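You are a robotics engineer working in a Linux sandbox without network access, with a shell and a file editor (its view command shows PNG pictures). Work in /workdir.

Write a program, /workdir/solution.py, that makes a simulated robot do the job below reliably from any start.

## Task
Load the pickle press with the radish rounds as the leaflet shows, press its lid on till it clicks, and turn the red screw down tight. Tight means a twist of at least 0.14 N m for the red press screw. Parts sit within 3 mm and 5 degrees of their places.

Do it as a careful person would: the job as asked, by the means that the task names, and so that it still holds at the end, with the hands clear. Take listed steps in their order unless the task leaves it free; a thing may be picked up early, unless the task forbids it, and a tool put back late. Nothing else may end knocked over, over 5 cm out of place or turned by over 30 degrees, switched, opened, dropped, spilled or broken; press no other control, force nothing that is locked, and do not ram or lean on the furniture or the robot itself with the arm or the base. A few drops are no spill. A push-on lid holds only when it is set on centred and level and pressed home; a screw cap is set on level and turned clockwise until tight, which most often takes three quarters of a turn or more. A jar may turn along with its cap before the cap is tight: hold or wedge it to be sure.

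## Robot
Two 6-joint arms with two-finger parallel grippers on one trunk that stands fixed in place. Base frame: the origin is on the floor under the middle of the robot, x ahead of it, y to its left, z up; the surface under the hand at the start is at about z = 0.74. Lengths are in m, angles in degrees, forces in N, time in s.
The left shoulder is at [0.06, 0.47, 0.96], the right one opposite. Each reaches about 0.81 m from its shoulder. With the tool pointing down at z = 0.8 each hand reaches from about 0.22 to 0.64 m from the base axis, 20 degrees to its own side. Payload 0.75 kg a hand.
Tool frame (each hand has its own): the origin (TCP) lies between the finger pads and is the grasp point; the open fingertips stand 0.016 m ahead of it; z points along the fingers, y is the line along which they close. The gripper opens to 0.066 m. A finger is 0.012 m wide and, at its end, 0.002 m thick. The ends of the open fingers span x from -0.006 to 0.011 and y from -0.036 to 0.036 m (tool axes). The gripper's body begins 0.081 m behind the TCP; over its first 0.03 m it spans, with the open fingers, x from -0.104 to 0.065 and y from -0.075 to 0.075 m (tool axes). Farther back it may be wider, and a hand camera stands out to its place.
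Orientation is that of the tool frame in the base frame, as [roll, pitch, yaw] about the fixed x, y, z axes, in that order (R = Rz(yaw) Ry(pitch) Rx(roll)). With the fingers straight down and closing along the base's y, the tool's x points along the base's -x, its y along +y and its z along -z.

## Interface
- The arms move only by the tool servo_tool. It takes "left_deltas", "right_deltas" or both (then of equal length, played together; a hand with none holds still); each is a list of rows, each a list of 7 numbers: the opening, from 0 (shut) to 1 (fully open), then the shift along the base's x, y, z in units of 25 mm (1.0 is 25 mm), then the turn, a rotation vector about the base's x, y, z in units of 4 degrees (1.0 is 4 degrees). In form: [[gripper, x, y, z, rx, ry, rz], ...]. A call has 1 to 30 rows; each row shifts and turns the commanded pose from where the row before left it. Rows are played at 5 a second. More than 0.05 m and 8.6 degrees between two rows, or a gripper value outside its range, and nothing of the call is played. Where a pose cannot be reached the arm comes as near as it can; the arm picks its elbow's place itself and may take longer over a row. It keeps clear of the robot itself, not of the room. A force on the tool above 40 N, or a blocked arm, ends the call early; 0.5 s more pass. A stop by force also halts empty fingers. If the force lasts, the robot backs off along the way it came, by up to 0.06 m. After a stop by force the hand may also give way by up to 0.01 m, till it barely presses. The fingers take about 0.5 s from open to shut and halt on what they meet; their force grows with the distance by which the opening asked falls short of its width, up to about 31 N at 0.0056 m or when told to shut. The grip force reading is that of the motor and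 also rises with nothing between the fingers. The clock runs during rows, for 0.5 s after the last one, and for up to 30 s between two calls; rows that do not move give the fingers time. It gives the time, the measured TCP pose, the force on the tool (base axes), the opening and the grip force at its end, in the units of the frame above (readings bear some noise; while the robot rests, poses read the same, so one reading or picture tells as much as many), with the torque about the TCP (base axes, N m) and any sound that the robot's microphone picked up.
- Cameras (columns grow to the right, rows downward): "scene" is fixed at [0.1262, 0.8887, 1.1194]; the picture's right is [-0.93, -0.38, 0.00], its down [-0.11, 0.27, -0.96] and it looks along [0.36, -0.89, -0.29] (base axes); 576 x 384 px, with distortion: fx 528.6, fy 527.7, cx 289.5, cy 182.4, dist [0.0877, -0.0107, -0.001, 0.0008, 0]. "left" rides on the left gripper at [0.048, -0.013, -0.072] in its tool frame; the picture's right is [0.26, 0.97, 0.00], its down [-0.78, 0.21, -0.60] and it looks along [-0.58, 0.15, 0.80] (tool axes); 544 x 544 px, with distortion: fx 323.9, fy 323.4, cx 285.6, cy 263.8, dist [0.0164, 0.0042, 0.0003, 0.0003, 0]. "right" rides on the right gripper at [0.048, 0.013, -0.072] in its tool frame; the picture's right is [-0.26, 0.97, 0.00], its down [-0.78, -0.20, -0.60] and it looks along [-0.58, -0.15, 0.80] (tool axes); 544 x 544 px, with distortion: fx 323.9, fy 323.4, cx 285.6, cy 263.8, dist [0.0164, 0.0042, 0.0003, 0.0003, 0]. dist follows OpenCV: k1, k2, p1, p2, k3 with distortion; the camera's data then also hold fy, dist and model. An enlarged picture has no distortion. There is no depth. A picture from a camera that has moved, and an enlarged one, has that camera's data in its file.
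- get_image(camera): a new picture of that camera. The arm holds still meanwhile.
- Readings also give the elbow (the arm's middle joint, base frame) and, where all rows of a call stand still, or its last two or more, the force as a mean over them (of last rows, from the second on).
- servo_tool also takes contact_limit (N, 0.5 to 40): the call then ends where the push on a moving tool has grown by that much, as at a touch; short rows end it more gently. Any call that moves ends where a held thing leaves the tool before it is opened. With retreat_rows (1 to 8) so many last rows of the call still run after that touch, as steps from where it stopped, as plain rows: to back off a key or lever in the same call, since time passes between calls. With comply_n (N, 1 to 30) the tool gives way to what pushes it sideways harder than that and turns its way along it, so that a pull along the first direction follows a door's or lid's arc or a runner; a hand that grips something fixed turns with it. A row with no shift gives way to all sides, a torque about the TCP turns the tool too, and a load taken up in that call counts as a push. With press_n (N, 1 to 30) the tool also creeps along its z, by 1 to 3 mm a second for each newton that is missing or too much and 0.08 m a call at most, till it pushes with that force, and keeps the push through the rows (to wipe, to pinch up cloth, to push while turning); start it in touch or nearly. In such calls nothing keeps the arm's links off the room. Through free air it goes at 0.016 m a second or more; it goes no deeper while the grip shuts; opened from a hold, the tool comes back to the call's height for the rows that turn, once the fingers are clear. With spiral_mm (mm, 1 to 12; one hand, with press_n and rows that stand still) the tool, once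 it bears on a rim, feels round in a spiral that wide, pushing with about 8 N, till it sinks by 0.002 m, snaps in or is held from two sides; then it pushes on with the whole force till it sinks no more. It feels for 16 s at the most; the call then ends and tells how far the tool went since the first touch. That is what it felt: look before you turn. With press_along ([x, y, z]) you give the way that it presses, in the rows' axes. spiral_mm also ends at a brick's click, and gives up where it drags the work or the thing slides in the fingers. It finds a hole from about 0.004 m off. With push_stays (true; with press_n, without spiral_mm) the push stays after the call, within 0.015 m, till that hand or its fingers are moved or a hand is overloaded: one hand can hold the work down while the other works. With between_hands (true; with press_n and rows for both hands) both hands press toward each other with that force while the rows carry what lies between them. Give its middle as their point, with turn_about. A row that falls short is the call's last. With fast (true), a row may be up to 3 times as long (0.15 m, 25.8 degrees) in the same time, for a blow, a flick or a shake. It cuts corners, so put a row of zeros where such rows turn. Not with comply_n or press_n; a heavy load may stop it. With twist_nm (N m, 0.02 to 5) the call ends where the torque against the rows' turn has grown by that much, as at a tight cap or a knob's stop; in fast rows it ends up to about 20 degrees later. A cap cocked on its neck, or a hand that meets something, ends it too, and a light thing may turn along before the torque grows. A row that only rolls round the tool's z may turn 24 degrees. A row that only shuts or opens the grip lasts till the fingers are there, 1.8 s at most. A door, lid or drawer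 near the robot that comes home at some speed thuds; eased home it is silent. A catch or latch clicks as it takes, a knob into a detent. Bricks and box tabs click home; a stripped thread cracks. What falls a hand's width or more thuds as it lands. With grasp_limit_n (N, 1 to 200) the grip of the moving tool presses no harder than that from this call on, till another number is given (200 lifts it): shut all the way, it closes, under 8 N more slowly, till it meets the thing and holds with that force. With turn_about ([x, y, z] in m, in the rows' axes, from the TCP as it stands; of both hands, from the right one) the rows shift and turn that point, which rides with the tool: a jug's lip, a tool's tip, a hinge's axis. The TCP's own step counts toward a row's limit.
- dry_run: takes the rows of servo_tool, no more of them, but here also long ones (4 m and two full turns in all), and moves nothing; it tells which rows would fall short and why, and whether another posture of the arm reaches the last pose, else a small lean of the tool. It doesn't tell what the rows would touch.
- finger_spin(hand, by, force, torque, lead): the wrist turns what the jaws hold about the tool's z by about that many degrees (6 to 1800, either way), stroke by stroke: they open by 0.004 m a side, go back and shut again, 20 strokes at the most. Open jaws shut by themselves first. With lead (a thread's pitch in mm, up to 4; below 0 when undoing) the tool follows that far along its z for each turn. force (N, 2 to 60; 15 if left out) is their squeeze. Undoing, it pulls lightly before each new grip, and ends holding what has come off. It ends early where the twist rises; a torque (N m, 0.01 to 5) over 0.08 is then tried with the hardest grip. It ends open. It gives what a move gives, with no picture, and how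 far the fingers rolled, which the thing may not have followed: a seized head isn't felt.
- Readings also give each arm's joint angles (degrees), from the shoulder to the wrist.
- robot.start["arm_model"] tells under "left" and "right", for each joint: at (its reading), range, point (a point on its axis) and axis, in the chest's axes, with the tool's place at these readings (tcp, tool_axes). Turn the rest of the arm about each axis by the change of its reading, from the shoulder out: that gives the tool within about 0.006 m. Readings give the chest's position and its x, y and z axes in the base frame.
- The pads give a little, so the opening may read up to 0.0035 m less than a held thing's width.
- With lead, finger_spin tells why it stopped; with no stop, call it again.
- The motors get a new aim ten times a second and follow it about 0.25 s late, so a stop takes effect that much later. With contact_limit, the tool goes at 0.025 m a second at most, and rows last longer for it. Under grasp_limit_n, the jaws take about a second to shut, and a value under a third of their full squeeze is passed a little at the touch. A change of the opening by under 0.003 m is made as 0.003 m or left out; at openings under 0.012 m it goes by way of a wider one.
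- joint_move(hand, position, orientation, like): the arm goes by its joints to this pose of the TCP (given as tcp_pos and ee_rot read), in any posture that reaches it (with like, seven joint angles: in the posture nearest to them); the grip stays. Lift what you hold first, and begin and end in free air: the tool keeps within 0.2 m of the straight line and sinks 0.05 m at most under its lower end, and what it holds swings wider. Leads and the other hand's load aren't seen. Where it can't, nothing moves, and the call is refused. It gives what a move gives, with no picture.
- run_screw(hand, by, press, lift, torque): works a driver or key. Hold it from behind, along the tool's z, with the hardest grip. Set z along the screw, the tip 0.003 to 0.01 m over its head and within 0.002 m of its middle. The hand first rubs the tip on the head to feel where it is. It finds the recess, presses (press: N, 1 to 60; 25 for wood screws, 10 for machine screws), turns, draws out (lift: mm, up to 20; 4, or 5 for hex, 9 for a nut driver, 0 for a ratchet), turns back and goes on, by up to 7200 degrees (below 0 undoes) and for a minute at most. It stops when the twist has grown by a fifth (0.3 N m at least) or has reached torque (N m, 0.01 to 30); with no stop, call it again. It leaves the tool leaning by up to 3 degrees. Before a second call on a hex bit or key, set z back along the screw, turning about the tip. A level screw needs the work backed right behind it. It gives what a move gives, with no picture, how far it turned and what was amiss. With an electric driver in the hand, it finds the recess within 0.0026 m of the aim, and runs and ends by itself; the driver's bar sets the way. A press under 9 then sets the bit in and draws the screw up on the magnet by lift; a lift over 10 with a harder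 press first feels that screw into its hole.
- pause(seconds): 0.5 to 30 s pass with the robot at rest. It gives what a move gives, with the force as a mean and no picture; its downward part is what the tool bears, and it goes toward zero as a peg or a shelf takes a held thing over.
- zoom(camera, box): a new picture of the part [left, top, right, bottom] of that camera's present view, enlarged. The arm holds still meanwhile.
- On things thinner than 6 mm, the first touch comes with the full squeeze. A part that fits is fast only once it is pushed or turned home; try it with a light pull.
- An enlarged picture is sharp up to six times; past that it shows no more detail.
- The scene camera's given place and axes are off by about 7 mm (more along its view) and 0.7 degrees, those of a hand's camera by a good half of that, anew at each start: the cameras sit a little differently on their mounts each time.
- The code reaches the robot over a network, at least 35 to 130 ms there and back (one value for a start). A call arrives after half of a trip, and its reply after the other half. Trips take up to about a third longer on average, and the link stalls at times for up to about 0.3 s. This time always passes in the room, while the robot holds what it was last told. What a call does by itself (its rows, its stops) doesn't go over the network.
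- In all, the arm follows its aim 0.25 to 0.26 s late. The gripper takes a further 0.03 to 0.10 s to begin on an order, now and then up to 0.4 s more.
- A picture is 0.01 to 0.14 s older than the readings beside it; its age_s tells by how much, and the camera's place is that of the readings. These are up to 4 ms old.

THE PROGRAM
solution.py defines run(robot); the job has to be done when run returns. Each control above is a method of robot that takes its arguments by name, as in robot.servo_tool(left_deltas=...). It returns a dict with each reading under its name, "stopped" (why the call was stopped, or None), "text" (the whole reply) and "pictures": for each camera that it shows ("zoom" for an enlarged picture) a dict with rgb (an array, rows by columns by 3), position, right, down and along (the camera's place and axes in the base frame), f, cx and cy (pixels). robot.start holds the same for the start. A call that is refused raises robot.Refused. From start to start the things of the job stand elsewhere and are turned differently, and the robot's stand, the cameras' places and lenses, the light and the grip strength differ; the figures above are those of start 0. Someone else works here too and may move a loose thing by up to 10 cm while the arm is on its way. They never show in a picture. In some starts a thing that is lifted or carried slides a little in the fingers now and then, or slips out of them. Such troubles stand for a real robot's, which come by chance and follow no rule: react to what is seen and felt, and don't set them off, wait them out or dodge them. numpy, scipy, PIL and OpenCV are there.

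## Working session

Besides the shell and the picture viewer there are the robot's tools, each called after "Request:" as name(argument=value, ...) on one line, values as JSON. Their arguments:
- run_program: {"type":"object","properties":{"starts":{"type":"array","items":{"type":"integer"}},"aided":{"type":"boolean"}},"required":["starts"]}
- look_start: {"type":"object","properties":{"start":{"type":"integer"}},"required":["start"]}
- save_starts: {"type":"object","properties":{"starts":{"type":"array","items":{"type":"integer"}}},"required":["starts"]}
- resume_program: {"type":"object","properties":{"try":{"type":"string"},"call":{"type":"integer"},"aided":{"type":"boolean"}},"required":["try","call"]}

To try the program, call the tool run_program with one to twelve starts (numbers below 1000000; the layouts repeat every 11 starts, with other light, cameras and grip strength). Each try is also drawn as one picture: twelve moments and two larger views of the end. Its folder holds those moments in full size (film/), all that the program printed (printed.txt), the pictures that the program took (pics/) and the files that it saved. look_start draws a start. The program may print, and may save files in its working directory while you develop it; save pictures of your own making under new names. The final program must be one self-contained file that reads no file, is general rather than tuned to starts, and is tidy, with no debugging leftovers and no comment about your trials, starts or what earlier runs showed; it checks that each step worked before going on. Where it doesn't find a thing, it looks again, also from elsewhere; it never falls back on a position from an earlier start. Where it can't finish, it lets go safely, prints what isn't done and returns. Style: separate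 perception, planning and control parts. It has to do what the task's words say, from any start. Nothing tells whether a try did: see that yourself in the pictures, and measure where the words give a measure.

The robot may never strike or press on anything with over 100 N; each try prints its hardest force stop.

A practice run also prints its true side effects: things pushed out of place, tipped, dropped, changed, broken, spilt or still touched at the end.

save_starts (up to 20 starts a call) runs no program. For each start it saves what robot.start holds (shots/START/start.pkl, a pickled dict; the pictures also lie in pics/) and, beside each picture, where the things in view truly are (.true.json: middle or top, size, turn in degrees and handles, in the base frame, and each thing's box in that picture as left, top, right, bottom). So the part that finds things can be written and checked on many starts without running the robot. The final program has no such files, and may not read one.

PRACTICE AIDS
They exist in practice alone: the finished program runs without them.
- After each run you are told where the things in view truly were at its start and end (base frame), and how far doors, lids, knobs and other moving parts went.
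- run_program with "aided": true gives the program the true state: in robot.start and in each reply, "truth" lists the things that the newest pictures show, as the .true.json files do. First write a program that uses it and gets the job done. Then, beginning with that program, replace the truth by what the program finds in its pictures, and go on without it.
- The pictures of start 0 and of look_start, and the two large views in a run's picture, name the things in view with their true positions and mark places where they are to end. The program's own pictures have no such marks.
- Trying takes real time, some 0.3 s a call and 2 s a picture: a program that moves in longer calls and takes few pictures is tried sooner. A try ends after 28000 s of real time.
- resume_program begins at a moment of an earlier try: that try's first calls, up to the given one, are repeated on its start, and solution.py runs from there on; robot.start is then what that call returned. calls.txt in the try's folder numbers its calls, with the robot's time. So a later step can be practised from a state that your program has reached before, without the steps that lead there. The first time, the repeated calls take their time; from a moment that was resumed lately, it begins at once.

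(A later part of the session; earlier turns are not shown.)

```bash
cd /workdir && cat src/0_head.py src/a_geometry.py src/b_models.py
```

```text
"""Load the pickle press, press its lid on and turn the red screw down tight.

The order is the leaflet's: drain rack, four radish rounds, pressure plate,
lid, screw. The file has four parts:

  models      the shapes of the parts, of the gripper and of the arms
  perception  shapes are fitted to the edges in the hand cameras' pictures; a
              Kalman filter turns the fits into the poses of the parts and
              into the errors of the arms' readings
  planning    grasps, viewpoints and paths that are in reach and in free air
  control     the arms' soft joints, and the steps of the job with their checks

Lengths are in metres and angles in radians; poses are 4 x 4 matrices.
"""
import collections
import functools
import itertools

import cv2
import numpy as np
from scipy import ndimage
from scipy.spatial import cKDTree
from scipy.spatial.transform import Rotation


# ----------------------------------------------------------------------------
# Models, part 1: rigid poses and shapes
# ----------------------------------------------------------------------------
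MM = 1e-3
DEG = np.pi / 180
UP = np.array([0.0, 0.0, 1.0])


def unit(v):
    v = np.asarray(v, float)
    return v / np.maximum(np.linalg.norm(v, axis=-1, keepdims=True), 1e-12)


def rot(vector):
    """Rotation matrix of a rotation vector (radians)."""
    return cv2.Rodrigues(np.array(vector, float))[0]


def rotvec(matrix):
    return Rotation.from_matrix(matrix).as_rotvec()


def axis_turn(axis, angle):
    """Rotation about a coordinate axis; an array of angles gives a stack."""
    i, j = (axis + 1) % 3, (axis + 2) % 3
    R = np.zeros(np.shape(angle) + (3, 3))
    R[..., axis, axis] = 1
    R[..., i, i] = R[..., j, j] = np.cos(angle)
    R[..., j, i], R[..., i, j] = np.sin(angle), -np.sin(angle)
    return R


rx, ry, rz = (functools.partial(axis_turn, axis) for axis in range(3))


def pose(position=(0, 0, 0), rotation=np.eye(3)):
    T = np.zeros(np.broadcast_shapes(np.shape(position)[:-1], rotation.shape[:-2]) + (4, 4))
    T[..., :3, :3], T[..., :3, 3], T[..., 3, 3] = rotation, position, 1
    return T


def inverse(T):
    return pose(-T[:3, :3].T @ T[:3, 3], T[:3, :3].T)


def carry(T, points):
    return np.asarray(points) @ T[:3, :3].T + T[:3, 3]


def nudged(T, step):
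    """Pose shifted by step[:3] and turned about its own origin by step[3:]."""
    return pose(T[:3, 3] + step[:3], rot(step[3:6]) @ T[:3, :3])


def raised(T, height):
    return pose(T[..., :3, 3] + height * UP, T[..., :3, :3])


def frame_of(position, x, z):
    """Pose with that z axis, and its x axis as near to x as may be."""
    z = unit(z)
    y = unit(np.cross(z, x))
    return pose(position, np.c_[np.cross(y, z), y, z])


def pivot(point, rotation):
    """The motion that turns about a point."""
    return pose(point - rotation @ point, rotation)


def offset(T, start):
    """The step for which nudged(start, step) is T."""
    return np.r_[T[:3, 3] - start[:3, 3], rotvec(T[:3, :3] @ start[:3, :3].T)]


def sigmas(shift, turn):
    """Six standard deviations from millimetres and degrees, each one number or three."""
    return np.r_[np.broadcast_to(shift, 3) * MM, np.broadcast_to(turn, 3) * DEG]


def wrap(angle, period=2 * np.pi):
    return (angle + period / 2) % period - period / 2


def yaw_of(T):
    return np.arctan2(T[1, 0] - T[0, 1], T[0, 0] + T[1, 1])


def tilt_of(T):
    return np.arccos(np.clip(T[2, 2], -1, 1))


def circle(radius, count=36):
    a = np.arange(count) * 2 * np.pi / count
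    return (radius * np.array([np.cos(a), np.sin(a)])).T


def rounded(half_x, half_y, radius):
    """Outline of a rectangle with round corners, anticlockwise."""
    arc = np.linspace(0, np.pi / 2, 5)
    return np.concatenate([
        np.c_[sx * (half_x - radius) + radius * np.cos(arc + k * np.pi / 2),
              sy * (half_y - radius) + radius * np.sin(arc + k * np.pi / 2)]
        for k, (sx, sy) in enumerate([(1, 1), (-1, 1), (-1, -1), (1, -1)])])


def oblong(half_x, half_y):
    return np.array([[1, 1], [-1, 1], [-1, -1], [1, -1]]) * [half_x, half_y]


def ring(outline, z):
    return np.c_[outline, np.full(len(outline), z)]


class Shape:
    """A part as the cameras see it: faces that hide, and points on its edges.

    It is built in millimetres. Each edge point has a tangent, the normals of
    the two faces that meet there, a colour and a kind.
    """
    SOLID, PRINTED = range(2)

    def __init__(self):
        self.triangles = np.zeros((0, 3, 3))
        self.dots = np.zeros((0, 3))
        self._rows = []

    def _edge(self, a, b, first, second, colour, kind):
        count = int(np.ceil(np.linalg.norm(b - a) / 2.6))
        for s in (np.arange(count) + 0.5) / count:
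            self._rows.append(((a + s * (b - a)) * MM, unit(b - a), first, second, colour, kind))

    def loft(self, rings, colour, closed=True, shows=True, faint=None):
        """A solid through equal-sized anticlockwise rings, from the bottom up.

        The ring with the number faint makes no edge in a picture.
        """
        rings = np.array(rings, float)
        after = np.roll(rings, -1, axis=1)
        sides = unit(np.cross(after[1:] - rings[:-1], rings[1:] - after[:-1]))
        normals = [np.tile(-UP, (rings.shape[1], 1)), *sides, np.tile(UP, (rings.shape[1], 1))]
        for level in range(len(rings) if shows else 0):
            for k in range(rings.shape[1]):
                if level != faint:
                    self._edge(rings[level, k], after[level, k], normals[level][k],
                               normals[level + 1][k], colour, self.SOLID)
                if level < len(sides):
                    self._edge(rings[level, k], rings[level + 1, k], sides[level][k],
                               sides[level][k - 1], colour, self.SOLID)
        faces = [np.stack([rings[:-1], after[:-1], after[1:]], 2).reshape(-1, 3, 3),
                 np.stack([rings[:-1], after[1:], rings[1:]], 2).reshape(-1, 3, 3)]
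        for end in (0, -1) if closed else ():
            middle = np.tile(rings[end].mean(0), (rings.shape[1], 1))
            faces.append(np.stack([rings[end], after[end], middle], 1))
        self.triangles = np.concatenate([self.triangles] + [f * MM for f in faces])
        return self

    def prism(self, outline, bottom, top, colour, **options):
        return self.loft([ring(outline, bottom), ring(outline, top)], colour, **options)

    def line(self, outline, z, colour):
        """A closed line on a level face, with that colour on its left."""
        points = ring(outline, z)
        for a, b in zip(points, np.roll(points, -1, axis=0)):
            self._edge(a, b, UP, UP, colour, self.PRINTED)
        return self

    def done(self):
        (self.points, self.tangents, self.first, self.second,
         self.colours, self.kinds) = map(np.array, zip(*self._rows))
        return self
# ----------------------------------------------------------------------------
# Models, part 2: the parts, the gripper and the arms
# ----------------------------------------------------------------------------
TABLE = 0.74
HANDS = ("left", "right")
RADISHES = tuple(f"radish {k}" for k in range(1, 5))

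# The press as the leaflet shows it: heights over the tub's foot, and the rounds' places.
RIM = 66 * MM
LEVELS = {"rack": 4 * MM, "radish": 11 * MM, "plate": 33 * MM, "lid": 57 * MM, "screw": 95.5 * MM}
QUARTERS = oblong(28 * MM, 28 * MM)


def part_shapes():
    """The parts, each with its origin under its middle; the screw's is under its knob."""
    tub = (Shape().prism(rounded(58.1, 58.1, 8.2), 2.7, 66, "clear", closed=False)
           .line(rounded(54.1, 54.1, 5.2), 66, "any").done())
    rack = (Shape().prism(rounded(53, 53, 2), 6.2, 7, "white")
            .prism(oblong(48.9, 1.85), 7, 25, "white")
            .prism(oblong(1.85, 48.9), 7, 14.3, "white").done())
    rack.dots = np.array([[x, y, 7] for x, y in itertools.product(
        (-40, -25, -10, 10, 25, 40), repeat=2)]) * MM
    radish = (Shape().loft([ring(circle(r), z) for r, z in
                            ((19.2, 2), (19.65, 7), (19.65, 18), (19.35, 22))], "green",
                           faint=3)
              .line(circle(17.8), 22, "white").line(circle(14.4), 22, "pink").done())
    plate = (Shape().prism(rounded(52.7, 52.7, 2), 4.2, 5.7, "yellow")
             .prism(circle(13.85), 5.7, 22, "yellow").done())
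    lid = (Shape().prism(oblong(58.05, 58.05), 9, 11.9, "teal")
           .prism(oblong(53.6, 53.6), 0, 9, "teal", shows=False)
           .prism(circle(18.95), 11.9, 34, "teal").line(circle(7.35), 34, "any").done())
    turn = np.arange(48) * 2 * np.pi / 48
    star = circle(20.7 + 3 * np.cos(6 * turn) + 0.14 * np.cos(12 * turn), 48)
    screw = (Shape().prism(star, 0, 15.25, "red")
             .loft([ring(circle(r, 24), z) for r, z in ((4.55, -40.5), (7, -36), (7, 0))], "white")
             .done())
    return {"tub": tub, "rack": rack, "plate": plate, "lid": lid, "screw": screw,
            **{name: radish for name in RADISHES}}


SHAPES = part_shapes()


def kind_of(name):
    return name.split()[0]


def other(hand):
    return HANDS[hand == "left"]


def camera_of(hand):
    return f"{hand} camera"


class Gripper:
    """The gripper's solids in the tool frame, at a given opening."""
    OPEN = 66 * MM
    TIP = np.array([2.5, 0, 16]) * MM
    BODY = np.array([[-104, -75, -230], [65, 75, -72]]) * MM

    def __init__(self, width):
        self.half = width / 2
        corners = np.array(list(itertools.product(*self.BODY.T)))
        self.hull = np.concatenate([corners] + [self.finger(side, h) * MM for side in (1, -1)
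                                                for h in (0, 18, 36, 54, 72, 88)])

    def finger(self, side, height):
        """A finger's cross-section so many millimetres above its tip, anticlockwise."""
        inner = self.half / MM + 0.09 * height
        outer = self.half / MM + min(1.5 + 0.435 * height, 25)
        corners = np.array([[7.5 + 0.2 * height, outer], [-2.5 - 0.37 * height, outer],
                            [-2.5 - 0.34 * height, inner], [7.5 + 0.29 * height, inner]])
        return ring(corners if side > 0 else corners[::-1] * [1, -1], 16 - height)

    def fingers(self):
        """The fingers' ends, which the hand's own camera sees."""
        shape = Shape()
        for side in (1, -1):
            shape.loft([self.finger(side, 38), self.finger(side, 0)], "dark", faint=0)
        return shape.done()

    def screens(self, whole):
        """Triangles that hide what lies behind the fingers, or the whole hand."""
        shape = Shape()
        for side in (1, -1):
            rings = [self.finger(side, h) for h in (88, 54, 0)]
            rings[0][[0, 3], 0] += 6
            shape.loft(rings, "dark", shows=False)
        if whole:
            for outline in (oblong(32, 70), oblong(84, 32) - [20, 0]):
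                shape.prism(outline, *self.BODY[:, 2] / MM, "dark", shows=False)
        return shape.triangles

    def distance(self, points):
        """About how far points in the tool frame lie outside the gripper."""
        x, y, z = np.moveaxis(points, -1, 0)
        height, side = 16 * MM - z, np.abs(y) - self.half
        finger = [0.95 * np.maximum(x - 7.5 * MM - 0.27 * height, -2.5 * MM - 0.36 * height - x),
                  0.92 * np.maximum(side - np.minimum(1.5 * MM + 0.435 * height, 25 * MM),
                                    0.09 * height - side), -height]
        body = [np.maximum(low - v, v - high) for v, low, high in zip((x, y, z), *self.BODY)]
        return np.minimum(*[np.linalg.norm(np.maximum(d, 0), axis=0) + np.minimum(np.max(d, 0), 0)
                            for d in (finger, body)])


class Chain:
    """An arm's joints: waist, shoulder, elbow, forearm roll, wrist pitch, wrist roll."""
    UPPER = np.array([0.06, 0.0, 0.3])
    FOREARM = 0.3
    HAND = 0.2
    SHIFT = np.arctan2(UPPER[0], UPPER[2])
    LOWEST = np.array([-120, -95, SHIFT / DEG + 18, -120, 20, -165]) * DEG
    HIGHEST = np.array([120, 66, 160, 120, 118, 165]) * DEG

    def __init__(self, model, chest):
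        self.shoulder = np.add(chest, model["point"][1])

    def forward(self, q):
        forearm = rz(q[0]) @ ry(q[1] + q[2])
        tool = forearm @ rz(q[3]) @ ry(q[4]) @ rz(q[5])
        return pose(self.shoulder + rz(q[0]) @ ry(q[1]) @ self.UPPER
                    + self.FOREARM * forearm[:, 2] + self.HAND * tool[:, 2], tool)

    def solve(self, T):
        """The angles that reach a pose (or a stack of poses), or stretch toward it."""
        x, y, z = np.moveaxis(T[..., :3, 3] - self.HAND * T[..., :3, 2] - self.shoulder, -1, 0)
        upper = np.hypot(self.UPPER[0], self.UPPER[2])
        bend = np.arccos(np.clip((x * x + y * y + z * z - upper ** 2 - self.FOREARM ** 2)
                                 / (2 * upper * self.FOREARM), -1, np.cos(10 * DEG)))
        slant = np.arctan2(np.hypot(x, y), z) - np.arctan2(self.FOREARM * np.sin(bend),
                                                           upper + self.FOREARM * np.cos(bend))
        waist = np.arctan2(y, x)
        W = ry(-slant - bend) @ rz(-waist) @ T[..., :3, :3]
        return np.stack([waist, slant - self.SHIFT, bend + self.SHIFT,
                         np.arctan2(W[..., 1, 2], W[..., 0, 2]),
                         np.arccos(np.clip(W[..., 2, 2], -1, 1)),
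                         np.arctan2(W[..., 2, 1], -W[..., 2, 0])], -1)

    def slopes(self, q):
        """The tool's step for a step of each joint."""
        here = self.forward(q)
        return np.stack([offset(self.forward(q + step), here) / 1e-6
                         for step in 1e-6 * np.eye(6)], 1)

    def forearm(self, q):
        """Points from the elbow to the wrist."""
        return self.shoulder + (ry(q[1]) @ self.UPPER + np.linspace(0, self.FOREARM, 5)[:, None]
                                * ry(q[1] + q[2])[:, 2]) @ rz(q[0]).T

    def reach(self, q):
        """How far the wrist stands out from the shoulder."""
        return (ry(q[1]) @ self.UPPER)[0] + self.FOREARM * np.sin(q[1] + q[2])

    def allows(self, q):
        return ((q > self.LOWEST) & (q < self.HIGHEST)).all(-1)

    def bearing(self, point):
        """The direction in which the arm reaches out to that point."""
        return np.arctan2(*(point - self.shoulder)[1::-1])


def stated_pose(reply, hand):
    turned = Rotation.from_euler("xyz", reply[f"{hand}_ee_rot"], degrees=True)
    return pose(reply[f"{hand}_tcp_pos"], turned.as_matrix())


def tool_pose(position, bearing, tilt=0.0, roll=0.0):
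    """Fingers down, then tilted outward along the bearing; the camera rides on the near side."""
    return pose(position, rz(bearing) @ ry(np.pi - tilt) @ rz(roll))
```

```bash
cd /workdir && cat src/c_vision.py src/d_search.py src/e_world.py
```

```text
# ----------------------------------------------------------------------------
# Perception, part 1: fitting a shape to a picture
# ----------------------------------------------------------------------------
# For each colour, the mix of red, green and blue that rises on entering it.
CONTRAST = {"teal": (-1.0, 0.5, 0.5), "yellow": (-0.5, 1.4, -0.9), "white": (-0.2, 0.1, 0.8),
            "clear": (-1.3, 0.0, 1.3), "green": (-0.9, 1.6, -0.7), "pink": (0.5, -1.0, 0.3),
            "red": (0.9, -1.1, 0.0), "dark": (-0.4, -0.4, -0.3), "any": (0.6, 0.6, 0.6)}


class Picture:
    """A picture and its lens. Points are given in the camera's own frame."""

    def __init__(self, data):
        self.rgb = np.asarray(data["rgb"])
        self.smooth = cv2.GaussianBlur(self.rgb.astype(np.float32), (0, 0), 0.9)
        self.size = np.array(self.rgb.shape[1::-1])
        self.focal = np.array([data["f"], data.get("fy", data["f"])], float)
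        self.centre = np.array([data["cx"], data["cy"]], float) - 0.5
        self.dist = np.array(data.get("dist", np.zeros(5)), float)
        axes = np.array([data["right"], data["down"], data["along"]], float).T
        self.stated = pose(data["position"], Rotation.from_matrix(axes).as_matrix())
        self.open = np.pad(np.ones(self.size[::-1] - 12, np.uint8), 6)

    def cover(self, triangles):
        """Mark the pixels behind these triangles, and a rim round them, as not open."""
        for corners in self.project(triangles[(triangles[..., 2] > 0.004).all(1)]):
            corners = np.rint(corners).astype(np.int32)
            cv2.fillConvexPoly(self.open, corners, 0)
            cv2.polylines(self.open, [corners], True, 0, 14)

    def project(self, points):
        flat = np.clip(points[..., :2] / np.maximum(points[..., 2:], 1e-3), -2, 2)
        x, y = flat[..., 0], flat[..., 1]
        k1, k2, p1, p2, k3 = self.dist
        r2 = x * x + y * y
        gain = 1 + r2 * (k1 + r2 * (k2 + r2 * k3))
        bent = np.stack([x * gain + 2 * p1 * x * y + p2 * (r2 + 2 * x * x),
                         y * gain + 2 * p2 * x * y + p1 * (r2 + 2 * y * y)], -1)
        return bent * self.focal + self.centre

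    def rays(self, pixels):
        matrix = np.eye(3)
        matrix[[0, 1], [0, 1]], matrix[:2, 2] = self.focal, self.centre
        flat = cv2.undistortPoints(np.array(pixels, float).reshape(-1, 1, 2), matrix, self.dist)
        return np.c_[flat[:, 0], np.ones(len(flat))]

    def shows(self, points, margin=4):
        pixels = self.project(points)
        return ((points[..., 2] > 0.02) & (pixels > margin).all(-1)
                & (pixels < self.size - 1 - margin).all(-1))

    def colour_at(self, pixels):
        grid = pixels.astype(np.float32).reshape(len(pixels), -1, 2)
        values = cv2.remap(self.smooth, grid, None, cv2.INTER_LINEAR,
                           borderMode=cv2.BORDER_REPLICATE)
        return values.reshape(*pixels.shape[:-1], 3)


def behind(points, triangles, slack=0.4 * MM):
    """Which of the points lie behind a triangle, seen from the origin."""
    if not len(triangles) or not len(points):
        return np.zeros(len(points), bool)
    a, b, c = triangles.transpose(1, 0, 2)
    planes = np.stack([np.cross(b, c), np.cross(c, a), np.cross(a, b)])
    volume = np.einsum("ij,ij->i", a, planes[0])
    solid = np.abs(volume) > 1e-14
    planes = (planes[:, solid] / volume[solid, None]).astype(np.float32)
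    nearer = points * (1 - slack / np.linalg.norm(points, axis=1, keepdims=True))
    weights = planes @ nearer.T.astype(np.float32)
    return ((weights.min(0) >= 0) & (weights.sum(0) > 1)).any(0)


class Outline:
    """The edge points of a shape that a picture should show, if it lies at T."""

    def __init__(self, picture, shape, T, screens):
        self.picture, self.shape, self.T = picture, shape, T
        points = carry(T, shape.points)
        eye = unit(inverse(T)[:3, 3] - shape.points)
        facing = np.c_[(shape.first * eye).sum(1), (shape.second * eye).sum(1)]
        contour = facing.prod(1) < 0
        printed = (shape.kinds == Shape.PRINTED) & (facing[:, 0] > 0.2)
        crease = (facing.min(1) > 0.1) & ((shape.first * shape.second).sum(1) < 0.6)
        index = np.flatnonzero((contour | printed | crease) & picture.shows(points))
        cells = np.round(picture.project(points[index]) / 5).astype(int) @ [1, 1000]
        index = index[np.unique(cells * 2 + contour[index], return_index=True)[1]]

        own = carry(T, shape.triangles)
        index = index[~behind(points[index], own)]
        outward = (shape.first + shape.second)[index]
        outward[printed[index]] = np.cross(shape.tangents[index], UP)[printed[index]]
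        across = unit(np.cross(points[index], shape.tangents[index] @ T[:3, :3].T))
        across *= np.sign((across * (outward @ T[:3, :3].T)).sum(1))[:, None]
        pixel = points[index, 2:] / picture.focal[0]
        keep = ~(behind(points[index] + 3 * pixel * across, screens)
                 | behind(points[index] - 3 * pixel * across, screens))
        index, across, pixel = index[keep], across[keep], pixel[keep]

        self.index, self.points = index, points[index]
        on_itself = behind(3 * (self.points + 1.5 * pixel * across), own)
        self.signed = ((contour[index] & ~on_itself) | printed[index]) & (
            shape.colours[index] != "any")
        self.pixels = picture.project(self.points)
        along = unit(picture.project(self.points + MM * shape.tangents[index] @ T[:3, :3].T)
                     - self.pixels)
        self.normals = along[:, ::-1] * [1, -1]
        self.normals *= np.sign(((picture.project(self.points + pixel * across) - self.pixels)
                                 * self.normals).sum(1))[:, None]
        self.slopes = np.einsum("ni,nij->nj", self.normals, self._slopes(self.points))

        dots = carry(T, shape.dots)
        index = np.flatnonzero(picture.shows(dots, 10))
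        for corner in oblong(2.2 * MM, 2.2 * MM):
            index = index[~behind(carry(T, shape.dots[index] + [*corner, 0]),
                                  np.concatenate([own, screens]))]
        self.dot_index, self.dots = index, dots[index]

    def _slopes(self, points):
        """Pixel motion of the points for a step of the shape's pose."""
        arms = points - self.T[:3, 3]
        motions = [np.tile(axis, (len(points), 1)) for axis in np.eye(3)]
        motions += [np.cross(axis, arms) for axis in np.eye(3)]
        here = self.picture.project(points)
        return np.stack([(self.picture.project(points + 1e-5 * m) - here) / 1e-5
                         for m in motions], -1)

    def edges(self, reach):
        """Strength and exact offset of the picture's edges along each normal."""
        steps = np.arange(-reach - 2, reach + 3)
        line = self.pixels[:, None] + steps[:, None] * self.normals[:, None]
        along = self.normals[:, None, ::-1] * [1, -1]
        profile = sum(self.picture.colour_at(line + k * along) for k in (-1.5, 0, 1.5)) / 3
        change = (profile[:, :-2] - profile[:, 2:]) / 2
        mix = np.array([CONTRAST[c] for c in self.shape.colours[self.index]])
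        rise = np.where(self.signed[:, None], np.einsum("nsc,nc->ns", change, mix),
                        np.linalg.norm(change, axis=2))
        left, middle, right = rise[:, :-2], rise[:, 1:-1], rise[:, 2:]
        peak = (middle >= left) & (middle > right) & (middle > 2.0)
        exact = steps[2:-2] + 0.5 * (right - left) / np.maximum(2 * middle - left - right, 1e-6)
        half = np.where(self.signed, 8.0, 5.0)[:, None]
        return peak * middle ** 2 / (middle ** 2 + half ** 2), np.where(peak, exact, 1e3)

    def dot_offsets(self):
        """Offsets to the dark dots nearest their places, with slopes, as rows."""
        if not len(self.dots):
            return np.zeros(0), np.zeros((0, 6)), self.dot_index
        grid = np.stack(np.meshgrid(*[np.linspace(-7, 7, 43) * MM] * 2), -1).reshape(-1, 2)
        spots = self.dots[:, None] + grid @ self.T[:3, :2].T
        pixels = self.picture.project(spots)
        shade = self.picture.colour_at(pixels).sum(-1).reshape(-1, 43, 43)
        dip = (ndimage.gaussian_filter(shade, (0, 6, 6), mode="nearest")
               - ndimage.gaussian_filter(shade, (0, 3, 3), mode="nearest")).reshape(len(shade), -1)
        best = np.where(np.abs(grid).max(1) < 4.5 * MM, dip, -1).argmax(1)
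        spread = np.linalg.norm(grid - grid[best, None], axis=2)
        shade = shade.reshape(dip.shape)
        rim = np.where((spread > 2.2 * MM) & (spread < 2.8 * MM), shade, np.inf).min(1)
        depth = np.clip(rim[:, None] - shade, 0, None) * (spread < 2.2 * MM)
        good = (depth.max(1) > 12) & (np.abs(grid[best]).max(1) < 4.2 * MM)
        found = (pixels * depth[..., None]).sum(1)[good] / depth.sum(1)[good, None]
        return ((found - self.picture.project(self.dots[good])).ravel(),
                self._slopes(self.dots[good]).reshape(-1, 6), self.dot_index[good])


def search(outline, covariance, rng):
    """The step, among those that the covariance allows, that meets most edges."""
    spread = np.sqrt(np.einsum("ni,ij,nj->n", outline.slopes, covariance, outline.slopes))
    reach = int(np.clip(3 * np.percentile(spread, 90), 5, 90))
    strength = outline.edges(reach)[0] * np.where(outline.signed, 1, 0.3)[:, None]
    root = np.linalg.cholesky(covariance)
    slopes = outline.slopes @ root
    draws = 1.3 * rng.standard_normal((2500, 6))
    draws[0] = 0
    width = max(reach / 14, 1.2)
    for _ in range(5):
        span = np.arange(-int(3 * width), int(3 * width) + 1)
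        gain = np.exp(ndimage.grey_dilation(np.log(strength + 1e-4), mode="nearest",
                                            structure=-(span[None] / width) ** 2 / 2))
        gain[:, [0, -1]] = 0
        where = np.clip(np.rint(draws @ slopes.T).astype(int) + reach, 0, 2 * reach)
        score = gain[np.arange(len(gain)), where].mean(1) - 0.004 * (draws ** 2).sum(1)
        elite = draws[np.argsort(-score)[:25]]
        scatter = np.linalg.inv(4 * np.eye(6) + slopes.T @ slopes / len(slopes) / width ** 2)
        draws = np.concatenate([elite, np.repeat(elite, 25, 0) + rng.standard_normal((625, 6))
                                @ np.linalg.cholesky(scatter).T * 0.6])
        width = max(0.65 * width, 1.0)
    return root @ elite[0]


class Fit:
    """A shape's pose in a camera's frame, as fitted to the picture's edges.

    information and pull are the normal equations of the picture alone at T;
    share is the part of the expected outline that was really found.
    """

    def __init__(self, picture, shape, guess, covariance, screens):
        self.T, self.share, self.count, self.score = guess, 0.0, 0, -np.inf
        outline = Outline(picture, shape, guess, screens)
        self.expected = int(outline.signed.sum()) + 2 * len(outline.dots)
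        if self.expected < 8 or len(outline.index) < 4:
            return
        covariance = covariance + np.diag([1e-8] * 3 + [1e-6] * 3)
        self.T = nudged(guess, search(outline, covariance, np.random.default_rng(0)))
        prior = np.linalg.inv(covariance)
        for widths in ((3.0, 2.2, 1.6), (1.6, 1.2, 1.0), (1.0, 0.9, 0.8)):
            outline = Outline(picture, shape, self.T, screens)
            if len(outline.index) < 4:
                return
            strength, offsets = outline.edges(7)
            dots, dot_slopes, self.dot_index = outline.dot_offsets()
            slopes = np.concatenate([outline.slopes, dot_slopes])
            trust = np.r_[np.where(outline.signed, 1.0, 0.25), np.full(len(dots), 4.0)]
            rows, step = np.arange(len(offsets)), np.zeros(6)
            for width in widths:
                moved = slopes @ step
                match = strength * np.exp(-((offsets - moved[rows, None]) / width) ** 2 / 2)
                best = match.argmax(1)
                measured = np.r_[offsets[rows, best], dots]
                match = np.r_[match[rows, best],
                              1 / (1 + ((dots - moved[len(rows):]) / (2 * width)) ** 4)]
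                weighted = slopes.T * (trust * match / 0.6 ** 2)
                information, pull = weighted @ slopes, weighted @ measured
                step = np.linalg.solve(information + prior, pull - prior @ offset(self.T, guess))
            self.T = nudged(self.T, step)
        self.information, self.pull = information, pull - information @ step
        self.outline, self.match, self.measured = outline, match, measured
        sure = np.r_[outline.signed, np.ones(len(dots), bool)]
        self.expected = int(outline.signed.sum()) + 2 * len(outline.dots)
        self.count = int((match[sure] > 0.25).sum())
        self.share = self.count / max(self.expected, 1)
        if len(outline.dots) >= 5:
            self.share = (match[len(rows):] > 0.25).sum() / (2 * len(outline.dots))
        self.score = (match > 0.25).sum() - 0.6 * len(match)
        self.surprise = offset(self.T, guess) @ prior @ offset(self.T, guess)
# ----------------------------------------------------------------------------
# Perception, part 2: where in a picture a part may be
# ----------------------------------------------------------------------------
CELL = 2 * MM
CELLS = np.stack(np.meshgrid(np.arange(0.12, 0.76, CELL), np.arange(-0.46, 0.46, CELL)), -1)

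# The outlines by which a part is spotted: colour, height and polygon, in millimetres.
MARKS = {"lid": [("teal", 12, oblong(58, 58))],
         "plate": [("yellow", 5, oblong(52.7, 52.7))],
         "rack": [("white", 7, oblong(53, 53))],
         "tub": [("clear", 66, rounded(58, 58, 8)), ("clear", 3, rounded(58, 58, 8))],
         "radish": [("pink", 25, circle(14.4)), ("green", 23, circle(19.6))],
         "screw": [("red", 22, circle(19))]}
# Parts that other things resemble in outline need this much of their own colour.
PURITY = {"lid": ("teal", 0.09), "screw": ("red", 0.2)}


def top_view(picture, camera, height):
    """The picture as it falls on a level plane over the table, and the cells that it shows."""
    points = carry(inverse(camera), np.dstack([CELLS, np.full(CELLS.shape[:2], TABLE + height)]))
    pixels = picture.project(points).astype(np.float32)
    shown = cv2.remap(picture.open, pixels, None, cv2.INTER_NEAREST) > 0
    return picture.colour_at(pixels), shown & (points[..., 2] > 0.02)


def stencil(outline, yaw):
    """Two kernels that hold the inward normals along a turned outline."""
    half = int(np.linalg.norm(outline, axis=1).max() * MM / CELL) + 4
    area = np.zeros((2 * half + 1,) * 2, np.uint8)
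    corners = (outline * MM / CELL) @ rz(yaw)[:2, :2].T + half
    cv2.fillPoly(area, [np.rint(corners * 16).astype(np.int32)], 255, cv2.LINE_AA, 4)
    normals = np.array(np.gradient(area.astype(np.float32)))
    return normals / np.linalg.norm(normals, axis=0).sum()


def spots(picture, camera, kind, count):
    """The likeliest places and turns of such a part on the table, the best first."""
    yaws = [0.0] if kind in ("radish", "screw") else np.arange(-45, 45, 6) * DEG
    scores = np.zeros((len(yaws), *CELLS.shape[:2]), np.float32)
    for colour, height, outline in MARKS[kind]:
        view, shown = top_view(picture, camera, height * MM)
        tint = cv2.GaussianBlur(view @ np.float32(CONTRAST[colour]), (0, 0),
                                3.0 if kind == "screw" else 1.3)
        slope = np.array(np.gradient(tint))
        slope *= shown / np.hypot(np.linalg.norm(slope, axis=0), 8.0 if kind == "screw" else 4.0)
        for score, yaw in zip(scores, yaws):
            for field, kernel in zip(slope, stencil(outline, yaw)):
                score += cv2.filter2D(field, -1, kernel, borderType=cv2.BORDER_CONSTANT)
    best = scores.max(0) / len(MARKS[kind])
    rows, columns = np.nonzero((best == ndimage.maximum_filter(best, 15)) & (best > 0.22))
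    order = np.argsort(-best[rows, columns])[:count]
    return [(CELLS[r, c], yaws[scores[:, r, c].argmax()], best[r, c])
            for r, c in zip(rows[order], columns[order])]


def resting_poses(kind, place, yaw):
    """The ways in which a part may lie there, each with its standard deviations."""
    def at(height, rotation):
        return pose([*place, TABLE + height * MM], rotation)

    if kind == "screw":
        return [(at(24, rz(turn) @ rx(np.pi / 2)) @ pose([0, 0, -7.6 * MM]),
                 sigmas((6, 6, 4), (4, 4, 12))) for turn in np.arange(0, 360, 30) * DEG]
    if kind == "radish":
        tilts = [np.eye(3)] + [rot([*axis, 0]) for axis in circle(20 * DEG, 6)]
        return [(at(25, tilt) @ pose([0, 0, -22 * MM]), sigmas((4, 4, 4), (6, 6, 0.1)))
                for tilt in tilts]
    return [(at(0, rz(yaw + turn)), sigmas((4, 4, 0.15), (0.08, 0.08, 4)))
            for turn in ((0, np.pi / 2) if kind == "rack" else (0,))]
# ----------------------------------------------------------------------------
# Perception, part 3: the estimate of where everything is
# ----------------------------------------------------------------------------
class World:
    """A Kalman filter over the parts' poses, the cameras' mounts and the joints' errors.

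    Each frame is kept relative to its parent: the room (None), a hand or the
    tub. A hand's frame follows from its joints' readings, their lasting offsets
    and their play, which is new after each move.
    """
    PLAY = np.array([0.07, 0.08, 0.10, 0.12, 0.12, 0.20]) * DEG

    def __init__(self, chains):
        self.chains = chains
        self.value, self.slot, self.parent, self.angles, self.width = {}, {}, {}, {}, {}
        self.covariance = np.zeros((0, 0))
        for hand in HANDS:
            self.angles[hand] = np.zeros(6)
            self.set((hand, "offset"), np.zeros(6), np.full(6, 2.2 * DEG))
            self.set((hand, "play"), np.zeros(6), self.PLAY)

    def set(self, key, value, sigma, parent=None):
        """Start a frame afresh, unrelated to all else."""
        if key not in self.slot:
            self.slot[key] = len(self.covariance) + np.arange(6)
            self.covariance = np.pad(self.covariance, (0, 6))
        slot = self.slot[key]
        self.covariance[slot], self.covariance[:, slot] = 0, 0
        self.covariance[slot, slot] = np.square(sigma)
        self.value[key], self.parent[key] = value, parent

    def forget(self, name):
        for child in [key for key, parent in self.parent.items() if parent == name]:
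            self.forget(child)
        del self.value[name], self.parent[name]

    def parts(self):
        return [name for name in SHAPES if name in self.value]

    def held(self, hand):
        return next((name for name in self.parts() if self.parent[name] == hand), None)

    def error(self, hand):
        """What must be added to a hand's joint readings."""
        return self.value[hand, "offset"] + self.value[hand, "play"]

    def frame(self, name, seen_from=None):
        if seen_from is not None:
            return inverse(self.frame(seen_from)) @ self.frame(name)
        if name in HANDS:
            return self.chains[name].forward(self.angles[name] + self.error(name))
        parent = self.parent[name]
        return self.value[name] if parent is None else self.frame(parent) @ self.value[name]

    def _keys(self, name):
        if name is None:
            return []
        if name in HANDS:
            return [(name, "offset"), (name, "play")]
        return [name] + self._keys(self.parent[name])

    def _stepped(self, key, step):
        value = self.value[key]
        return value + step if value.ndim == 1 else nudged(value, step)

    def _slopes(self, name, seen_from):
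        """How the relative pose changes with the state."""
        here = self.frame(name, seen_from)
        slopes = np.zeros((6, len(self.covariance)))
        for key in set(self._keys(name)) ^ set(self._keys(seen_from)):
            value = self.value[key]
            for column, step in zip(self.slot[key], 1e-6 * np.eye(6)):
                self.value[key] = self._stepped(key, step)
                slopes[:, column] = offset(self.frame(name, seen_from), here) / 1e-6
                self.value[key] = value
        return slopes

    def spread(self, name, seen_from=None):
        """Covariance of the relative pose."""
        slopes = self._slopes(name, seen_from)
        return slopes @ self.covariance @ slopes.T

    def moved(self, hand, angles):
        """Take new joint readings: the farther a joint went, the less its old play counts."""
        kept = np.exp(-np.maximum(np.abs(angles - self.angles[hand]) - 0.03 * DEG, 0) / (3 * DEG))
        slot = self.slot[hand, "play"]
        self.covariance[slot] *= kept[:, None]
        self.covariance[:, slot] *= kept
        self.covariance[slot, slot] += (1 - kept ** 2) * self.PLAY ** 2
        self.value[hand, "play"] = kept * self.value[hand, "play"]
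        self.angles[hand] = angles

    def loosen(self, name, sigma, axes=np.eye(3)):
        """The part may have shifted on its parent by so much along the given axes."""
        root = np.kron(np.eye(2), axes) * sigma
        self.covariance[np.ix_(self.slot[name], self.slot[name])] += root @ root.T

    def attach(self, name, parent):
        """From now on the part moves with that parent."""
        slot, slopes = self.slot[name], self._slopes(name, parent)
        self.value[name], self.parent[name] = self.frame(name, parent), parent
        self.covariance[slot] = slopes @ self.covariance
        self.covariance[:, slot] = self.covariance @ slopes.T

    def measure(self, name, seen_from, T, information, pull=np.zeros(6)):
        """Take in normal equations for the relative pose, set up at T."""
        start, step = dict(self.value), np.zeros(len(self.covariance))
        for _ in range(2):
            slopes = self._slopes(name, seen_from)
            miss = offset(self.frame(name, seen_from), T) - slopes @ step
            cross = self.covariance @ slopes.T
            gain = cross @ np.linalg.inv(np.eye(6) + information @ slopes @ cross)
            step = gain @ (pull - information @ miss)
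            self.value = dict(start)
            self.value = {key: self._stepped(key, step[self.slot[key]]) for key in start}
        self.covariance -= gain @ information @ cross.T
        self.covariance = (self.covariance + self.covariance.T) / 2

    def impose(self, name, seen_from, T, sigma):
        """Take in that the relative pose is T, as far as sigma is finite."""
        self.measure(name, seen_from, T, np.diag(1 / np.square(sigma)))
```

```bash
cd /workdir && cat src/ee_eyes.py src/f_plan.py
```

```text
# ----------------------------------------------------------------------------
# Perception, part 4: looking
# ----------------------------------------------------------------------------
class View:
    """One picture of a hand's camera, and what the world learns from it."""

    def __init__(self, world, hand, picture):
        self.world, self.hand, self.picture = world, hand, picture
        self.camera = camera_of(hand)
        picture.cover(self.hands())

    def hands(self):
        """The grippers' triangles in the camera's frame."""
        return np.concatenate([carry(self.world.frame(hand, self.camera),
                                     Gripper(self.world.width[hand]).screens(hand != self.hand))
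                               for hand in HANDS])

    def screens(self, name):
        """All that may hide the part."""
        return np.concatenate([self.hands()] + [
            carry(self.world.frame(part, self.camera), SHAPES[part].triangles)
            for part in self.world.parts() if part != name])

    def accept(self, name, fit):
        """Take in a fit, but trust it no further than the model's edges are exact."""
        points = fit.outline.points
        middle = points.mean(0)
        distance, radius = np.linalg.norm(middle), np.linalg.norm(points.std(0)) + MM
        edge = 0.08 * MM + 0.25 * distance / self.picture.focal[0]
        root = np.zeros((6, 7))
        root[:3, :3] = edge * np.eye(3)
        root[:3, 6] = 0.8 * edge * middle / radius
        root[3:, 3:6] = edge / radius * np.eye(3)
        damping = np.linalg.inv(np.eye(6) + fit.information @ root @ root.T)
        self.world.measure(name, self.camera, fit.T, damping @ fit.information, damping @ fit.pull)

    def fingers(self):
        """Learn from the fingers how the camera sits on the hand."""
        fit = Fit(self.picture, Gripper(self.world.width[self.hand]).fingers(),
                  self.world.frame(self.hand, self.camera),
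                  self.world.spread(self.hand, self.camera), np.zeros((0, 3, 3)))
        if fit.share > 0.6:
            self.accept(self.hand, fit)
        return fit.share > 0.6

    def fit(self, name, covariance):
        return Fit(self.picture, SHAPES[name], self.world.frame(name, self.camera),
                   covariance, self.screens(name))

    def track(self, name):
        """True if the part is seen, False if it is missed, None if this view can't tell."""
        fit = self.fit(name, self.world.spread(name, self.camera))
        if fit.expected < 16:
            return None
        if fit.share < 0.66 or fit.surprise > 30:
            return False
        self.accept(name, fit)
        return True

    def find(self, name):
        """Search the picture for a part whose place is not known."""
        world, kind = self.world, kind_of(name)
        for place, yaw, _ in spots(self.picture, world.frame(self.camera), kind, 6):
            if any(np.linalg.norm(world.frame(part)[:2, 3] - place) < 25 * MM
                   for part in world.parts()):
                continue
            tries = []
            for T, sigma in resting_poses(kind, place, yaw):
                world.set(name, T, sigma)
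                ray = unit(world.frame(name, self.camera)[:3, 3])
                information = np.linalg.inv(world.spread(name, self.camera))
                information[:3, :3] += (np.eye(3) - np.outer(ray, ray)) / (8 * MM) ** 2
                tries.append((self.fit(name, np.linalg.inv(information)), T, sigma))
            fit, T, sigma = max(tries, key=lambda t: t[0].score)
            if self.convinced(name, fit):
                world.set(name, T, sigma * [20, 20, 1, 1, 1, 5])
                self.accept(name, fit)
                return True
            world.forget(name)
        return False

    def convinced(self, name, fit):
        """Whether most of the part is in the open, and has its outline and its colour."""
        if fit.share < 0.8 or fit.count < 20 or fit.surprise > 22:
            return False
        points = carry(fit.T, SHAPES[name].points)
        outline, (colour, least) = fit.outline, PURITY.get(kind_of(name), (None, None))
        if (self.picture.shows(points) & ~behind(points, self.hands())).mean() < 0.7:
            return False
        if colour is None:
            return True
        own = outline.signed & (SHAPES[name].colours[outline.index] == colour)
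        rgb = self.picture.colour_at((outline.pixels - 2.5 * outline.normals)[own])
        return own.any() and np.median(rgb @ CONTRAST[colour] / rgb.sum(1)) > least


class Eyes:
    """Takes the pictures."""

    def __init__(self, robot, world):
        self.robot, self.world, self.mounts = robot, world, {}
        for hand in HANDS:
            self.mounts[hand] = (inverse(stated_pose(robot.start, hand))
                                 @ Picture(robot.start["pictures"][hand]).stated)
            world.set(camera_of(hand), self.mounts[hand], sigmas(4.5, 0.35), hand)
        self.lenses = {hand: Picture(robot.start["pictures"][hand]) for hand in HANDS}

    def view(self, hand, around=None):
        """A new picture, enlarged round a part if one is named."""
        box = None if around is None else self.box(hand, around)
        if box is None:
            picture = Picture(self.robot.get_image(camera=hand)["pictures"][hand])
        else:
            picture = Picture(self.robot.zoom(camera=hand, box=box)["pictures"]["zoom"])
        self.world.moved(hand, self.world.chains[hand].solve(
            picture.stated @ inverse(self.mounts[hand])))
        return View(self.world, hand, picture)

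    def box(self, hand, name):
        """The square round a part in the camera's whole picture, if it is worth enlarging."""
        lens = self.lenses[hand]
        pixels = lens.project(carry(self.world.frame(name, camera_of(hand)), SHAPES[name].points))
        half = max(0.55 * np.ptp(pixels, axis=0).max() + 14, 48)
        if half > 0.4 * lens.size.min():
            return None
        middle = np.clip((pixels.min(0) + pixels.max(0)) / 2, half, lens.size - half)
        return [int(v) for v in np.r_[middle - half, middle + half]]
# ----------------------------------------------------------------------------
# Planning
# ----------------------------------------------------------------------------
# How a part is taken: the fingertips' lowest height on it and its width there (mm), the
# squeeze (N), the gap that a finger leaves on opening (mm), the hand's headings and tilts
# on it, and the turn after which it fits its place again (degrees).
Grip = collections.namedtuple("Grip", "height width force gap headings tilts symmetry")
GRIPS = {"rack": Grip(16.5, 3.7, 30, 8, range(0, 360, 180), range(-40, 41, 5), 180),
         "radish": Grip(14, 39.3, 6, 2.5, range(0, 360, 10), range(-45, 46, 5), 10),
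         "plate": Grip(8.5, 27.7, 25, 4, range(0, 360, 10), range(-10, 41, 5), 90),
         "lid": Grip(16, 37.9, 30, 4, range(0, 360, 10), range(-10, 41, 5), 90),
         "screw": Grip(7.6, 47.7, 25, 6, range(30, 360, 60), range(-80, 81, 5), 10)}
HEADINGS = np.arange(0, 360, 10)
Transfer = collections.namedtuple("Transfer", "cost hand grasp goal")
NOWHERE = Transfer(np.inf, None, None, None)


def grasp_of(kind, tilt):
    """The tool's pose in the part's frame, at heading zero and tilted about the closing line."""
    R = ry(np.pi - tilt)
    if kind == "screw":
        return pose(GRIPS[kind].height * MM * UP - R @ [2.5 * MM, 0, 7 * MM], R)
    height = GRIPS[kind].height + 4 * np.cos(tilt) + 5 * abs(np.sin(tilt))
    return pose(height * MM * UP - R @ (Gripper.TIP - 4 * MM * UP), R)


def heading_of(grasp):
    return np.arctan2(-grasp[0, 1], grasp[1, 1])


def leanings(kind):
    """How a part may be set down, with the cost of each way.

    A radish round may land on one edge, so that the fingers lean away from the tub's wall.
    """
    leans = np.array([0, 5, -5, 8, -8, 11, -11, 14, -14] if kind == "radish" else [0]) * DEG
    return (np.array([pivot(np.array([0, -19 * MM * np.sign(a), 0]), rx(a)) for a in leans]),
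            (leans / (9 * DEG)) ** 2)


def path_between(chain, start, end, step=25 * MM, turn=6 * DEG):
    """Joint angles, row by row, that take the tool along a straight line and ease off."""
    first, last = chain.forward(start), chain.forward(end)
    count = max(np.linalg.norm((last - first)[:3, 3]) / step, np.abs(end - start).max() / turn,
                np.linalg.norm(offset(last, first)[3:]) / turn)
    count = int(np.ceil(1.25 * count + 1e-6))
    shares = np.arange(1, count + 1) / count
    path = []
    for share in shares - 0.25 * np.sin(2 * np.pi * shares) / (2 * np.pi):
        q = start + share * (end - start)
        straight = chain.solve(pose((first + share * (last - first))[:3, 3],
                                    chain.forward(q)[:3, :3]))
        path.append(straight if chain.allows(straight) and np.abs(straight - q).max() < 0.6 else q)
    return path


class Planner:
    """Chooses hands, grasps, viewpoints and routes from what the world knows."""

    def __init__(self, world):
        self.world = world
        self.clutter = np.zeros((0, 3))

    def obstacles(self, without=None):
        """Points on all that stands on the table."""
        world = self.world
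        return np.concatenate([self.clutter] + [
            carry(world.frame(part), SHAPES[part].points[::2]) for part in world.parts()
            if part != without and world.parent[part] not in HANDS])

    def clearance(self, tools, width, without):
        """How near the gripper comes to anything at each of these poses."""
        gripper, points = Gripper(width), self.obstacles(without)
        middle = tools[:, :3, 3].mean(0)
        away = np.linalg.norm((points - middle)[:, :2], axis=1)
        points = points[away < np.minimum(0.07 + 3 * (points[:, 2] - TABLE), 0.22)]
        local = (points - tools[:, None, :3, 3]).astype(np.float32) @ tools[:, :3, :3]
        lowest = (tools[:, 2, :3] @ gripper.hull.T).min(1) + tools[:, 2, 3] - TABLE
        return np.minimum(gripper.distance(local).min(1, initial=1), lowest + 2 * MM)

    def strain(self, hand, tools):
        """What it costs the arm to hold these poses; infinite where it can't."""
        chain = self.world.chains[hand]
        q = chain.solve(tools)
        excess = [(32 * DEG + chain.SHIFT - q[..., 2]) / (14 * DEG),
                  (np.abs(q[..., 3]) - 50 * DEG) / (60 * DEG), (40 * DEG - q[..., 4]) / (15 * DEG),
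                  (q[..., 4] - 100 * DEG) / (15 * DEG), (np.abs(q[..., 5]) - 70 * DEG) / (70 * DEG),
                  np.arccos(np.clip(-tools[..., 2, 2], -1, 1)) / (35 * DEG)]
        return np.where(chain.allows(q), (np.maximum(excess, 0) ** 2).sum(0), np.inf)

    def cost(self, hand, tools, width, without):
        """The cost of coming down to these poses with the gripper that wide."""
        cost = (self.strain(hand, tools) + self.strain(hand, raised(tools, 0.08))) / 2
        valid = np.isfinite(cost)
        if valid.any():
            room = self.clearance(tools[valid], width, without)
            cost[valid] += np.where(room > 1.5 * MM, np.maximum(9 - room / MM, 0) ** 2 / 9, np.inf)
        return cost

    def taking(self, hand, name, start, grasps):
        """The cost of each grasp (rows) at each heading (columns), with the part at start."""
        grip = GRIPS[kind_of(name)]
        tools = start @ pose(rotation=rz(HEADINGS * DEG)) @ grasps[:, None]
        cost = np.full(tools.shape[:2], np.inf)
        allowed = np.isin(HEADINGS, grip.headings)
        cost[:, allowed] = self.cost(hand, tools[:, allowed], (grip.width + 14) * MM, name)
        return cost

    def setting(self, hand, name, goal, grasps, headings):
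        """The same for setting the part down at the goal, and the tool's poses there."""
        grip, (leans, extra) = GRIPS[kind_of(name)], leanings(kind_of(name))
        tools = goal @ pose(rotation=rz(headings))[:, None] @ leans @ grasps[:, None, None]
        cost = self.cost(hand, tools, (grip.width + 2 * grip.gap) * MM, name) + extra
        best = cost.argmin(-1)[..., None, None, None]
        return cost.min(-1), np.take_along_axis(tools, best, 2)[:, :, 0]

    def transfer(self, name, start, goal, symmetric=True):
        """The best way to take a part from start to goal with one grasp."""
        kind = kind_of(name)
        grasps = np.array([grasp_of(kind, tilt * DEG) for tilt in GRIPS[kind].tilts])
        period = GRIPS[kind].symmetry // 10 if symmetric else len(HEADINGS)
        best = NOWHERE
        for hand in HANDS:
            taking = self.taking(hand, name, start, grasps)
            rows = np.isfinite(taking).any(1)
            if rows.any():
                setting = self.setting(hand, name, goal, grasps[rows], HEADINGS * DEG)[0]
                setting = setting.reshape(rows.sum(), -1, period).min(1)
                total = taking[rows] + np.tile(setting, len(HEADINGS) // period)
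                row, column = np.unravel_index(total.argmin(), total.shape)
                if total[row, column] < best.cost:
                    grasp = pose(rotation=rz(HEADINGS[column] * DEG)) @ grasps[rows][row]
                    best = Transfer(total[row, column], hand, grasp, goal)
        return best

    def seat(self, hand, name, goal, symmetric=True):
        """The pose at the goal that suits the way in which the part really sits in the hand."""
        grasp = self.world.frame(hand, name)
        heading = heading_of(grasp)
        turns = np.arange(0, 360, GRIPS[kind_of(name)].symmetry if symmetric else 360) * DEG
        cost, tools = self.setting(hand, name, goal, (pose(rotation=rz(-heading)) @ grasp)[None],
                                   heading + turns)
        return tools[0, cost.argmin()] @ inverse(grasp) if np.isfinite(cost.min()) else None

    def viewpoint(self, hand, point, distance, slant, swing=0.0):
        """A pose from which the camera sees the point between the open fingers."""
        eye = self.world.value[camera_of(hand)][:3, 3]
        sight = unit([14 * MM, 0, 0] - eye)
        bearing = self.world.chains[hand].bearing(point) + swing
        tilts = slant - np.arccos(sight[2]) + np.arange(0, 50, 5) * DEG
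        R = rz(bearing) @ ry(np.pi - tilts)
        tools = pose(point - R @ (eye + distance * sight), R)
        return tools[(self.strain(hand, tools) + 0.15 * np.arange(len(tools))).argmin()]

    def load(self, hand):
        """Points on the gripper and on what it holds, in the tool frame."""
        points, name = Gripper(self.world.width[hand]).hull, self.world.held(hand)
        if name is None:
            return points
        return np.r_[points, carry(self.world.frame(name, hand), SHAPES[name].points[::8])]

    def route(self, hand, start, target):
        """Joint angles that go up, over all that stands in the way, and down to the target."""
        chain, load, obstacles = self.world.chains[hand], self.load(hand), self.obstacles()
        first, end = chain.forward(start), chain.solve(target)
        swept = np.concatenate([carry(chain.forward(q), load)
                                for q in [start] + path_between(chain, start, end)])
        below = swept[:, 2] - np.repeat([first[2, 3]] + [
            chain.forward(q)[2, 3] for q in path_between(chain, start, end)], len(load))
        near = cKDTree(swept[:, :2]).query(obstacles[:, :2])[0] < 0.04
        level = obstacles[near, 2].max(initial=TABLE + 0.066) + 0.016 - below.min()
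        corners = [start] + [chain.solve(raised(T, level - T[2, 3]))
                             for T in (first, target) if T[2, 3] < level] + [end]
        return [q for a, b in zip(corners, corners[1:]) for q in path_between(chain, a, b)]

    def crowds(self, hand, path):
        """Whether the path takes this arm near the other one."""
        def skeleton(side, q):
            T = self.world.chains[side].forward(q)
            return np.r_[carry(T, self.load(side)), self.world.chains[side].forearm(q)]

        far = other(hand)
        tree = cKDTree(skeleton(far, self.world.angles[far] + self.world.error(far)))
        return min(tree.query(skeleton(hand, q))[0].min() for q in path) < 0.11


def funnel(seat, tub, bearing, tilt, play):
    """Poses that take a square part into the tub's mouth, its near corner first.

    The low corner goes in well clear of the walls and is then drawn against
    them, so that they line the part up before it is levelled.
    """
    corners = oblong(1, 1) @ tub[:3, :2].T
    ahead = corners[(corners @ rz(bearing)[:, 0]).argmax()]
    rim = tub[2, 3] + RIM

    def at(shift, height, share):
        return pose(np.r_[seat[:2, 3], rim + height] + shift * ahead,
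                    rot(share * tilt * unit(np.cross(ahead, UP))) @ seat[:3, :3])

    dip = 75 * MM * np.sin(tilt)
    return [at(2.5 * MM, dip + 8 * MM, 1), at(2.5 * MM, 1.5 * MM, 1), at(-play, 1.5 * MM, 1),
            at(-play, -0.6 * dip, 0.5), at(-play / 3, -1.3 * dip, 0)]
```

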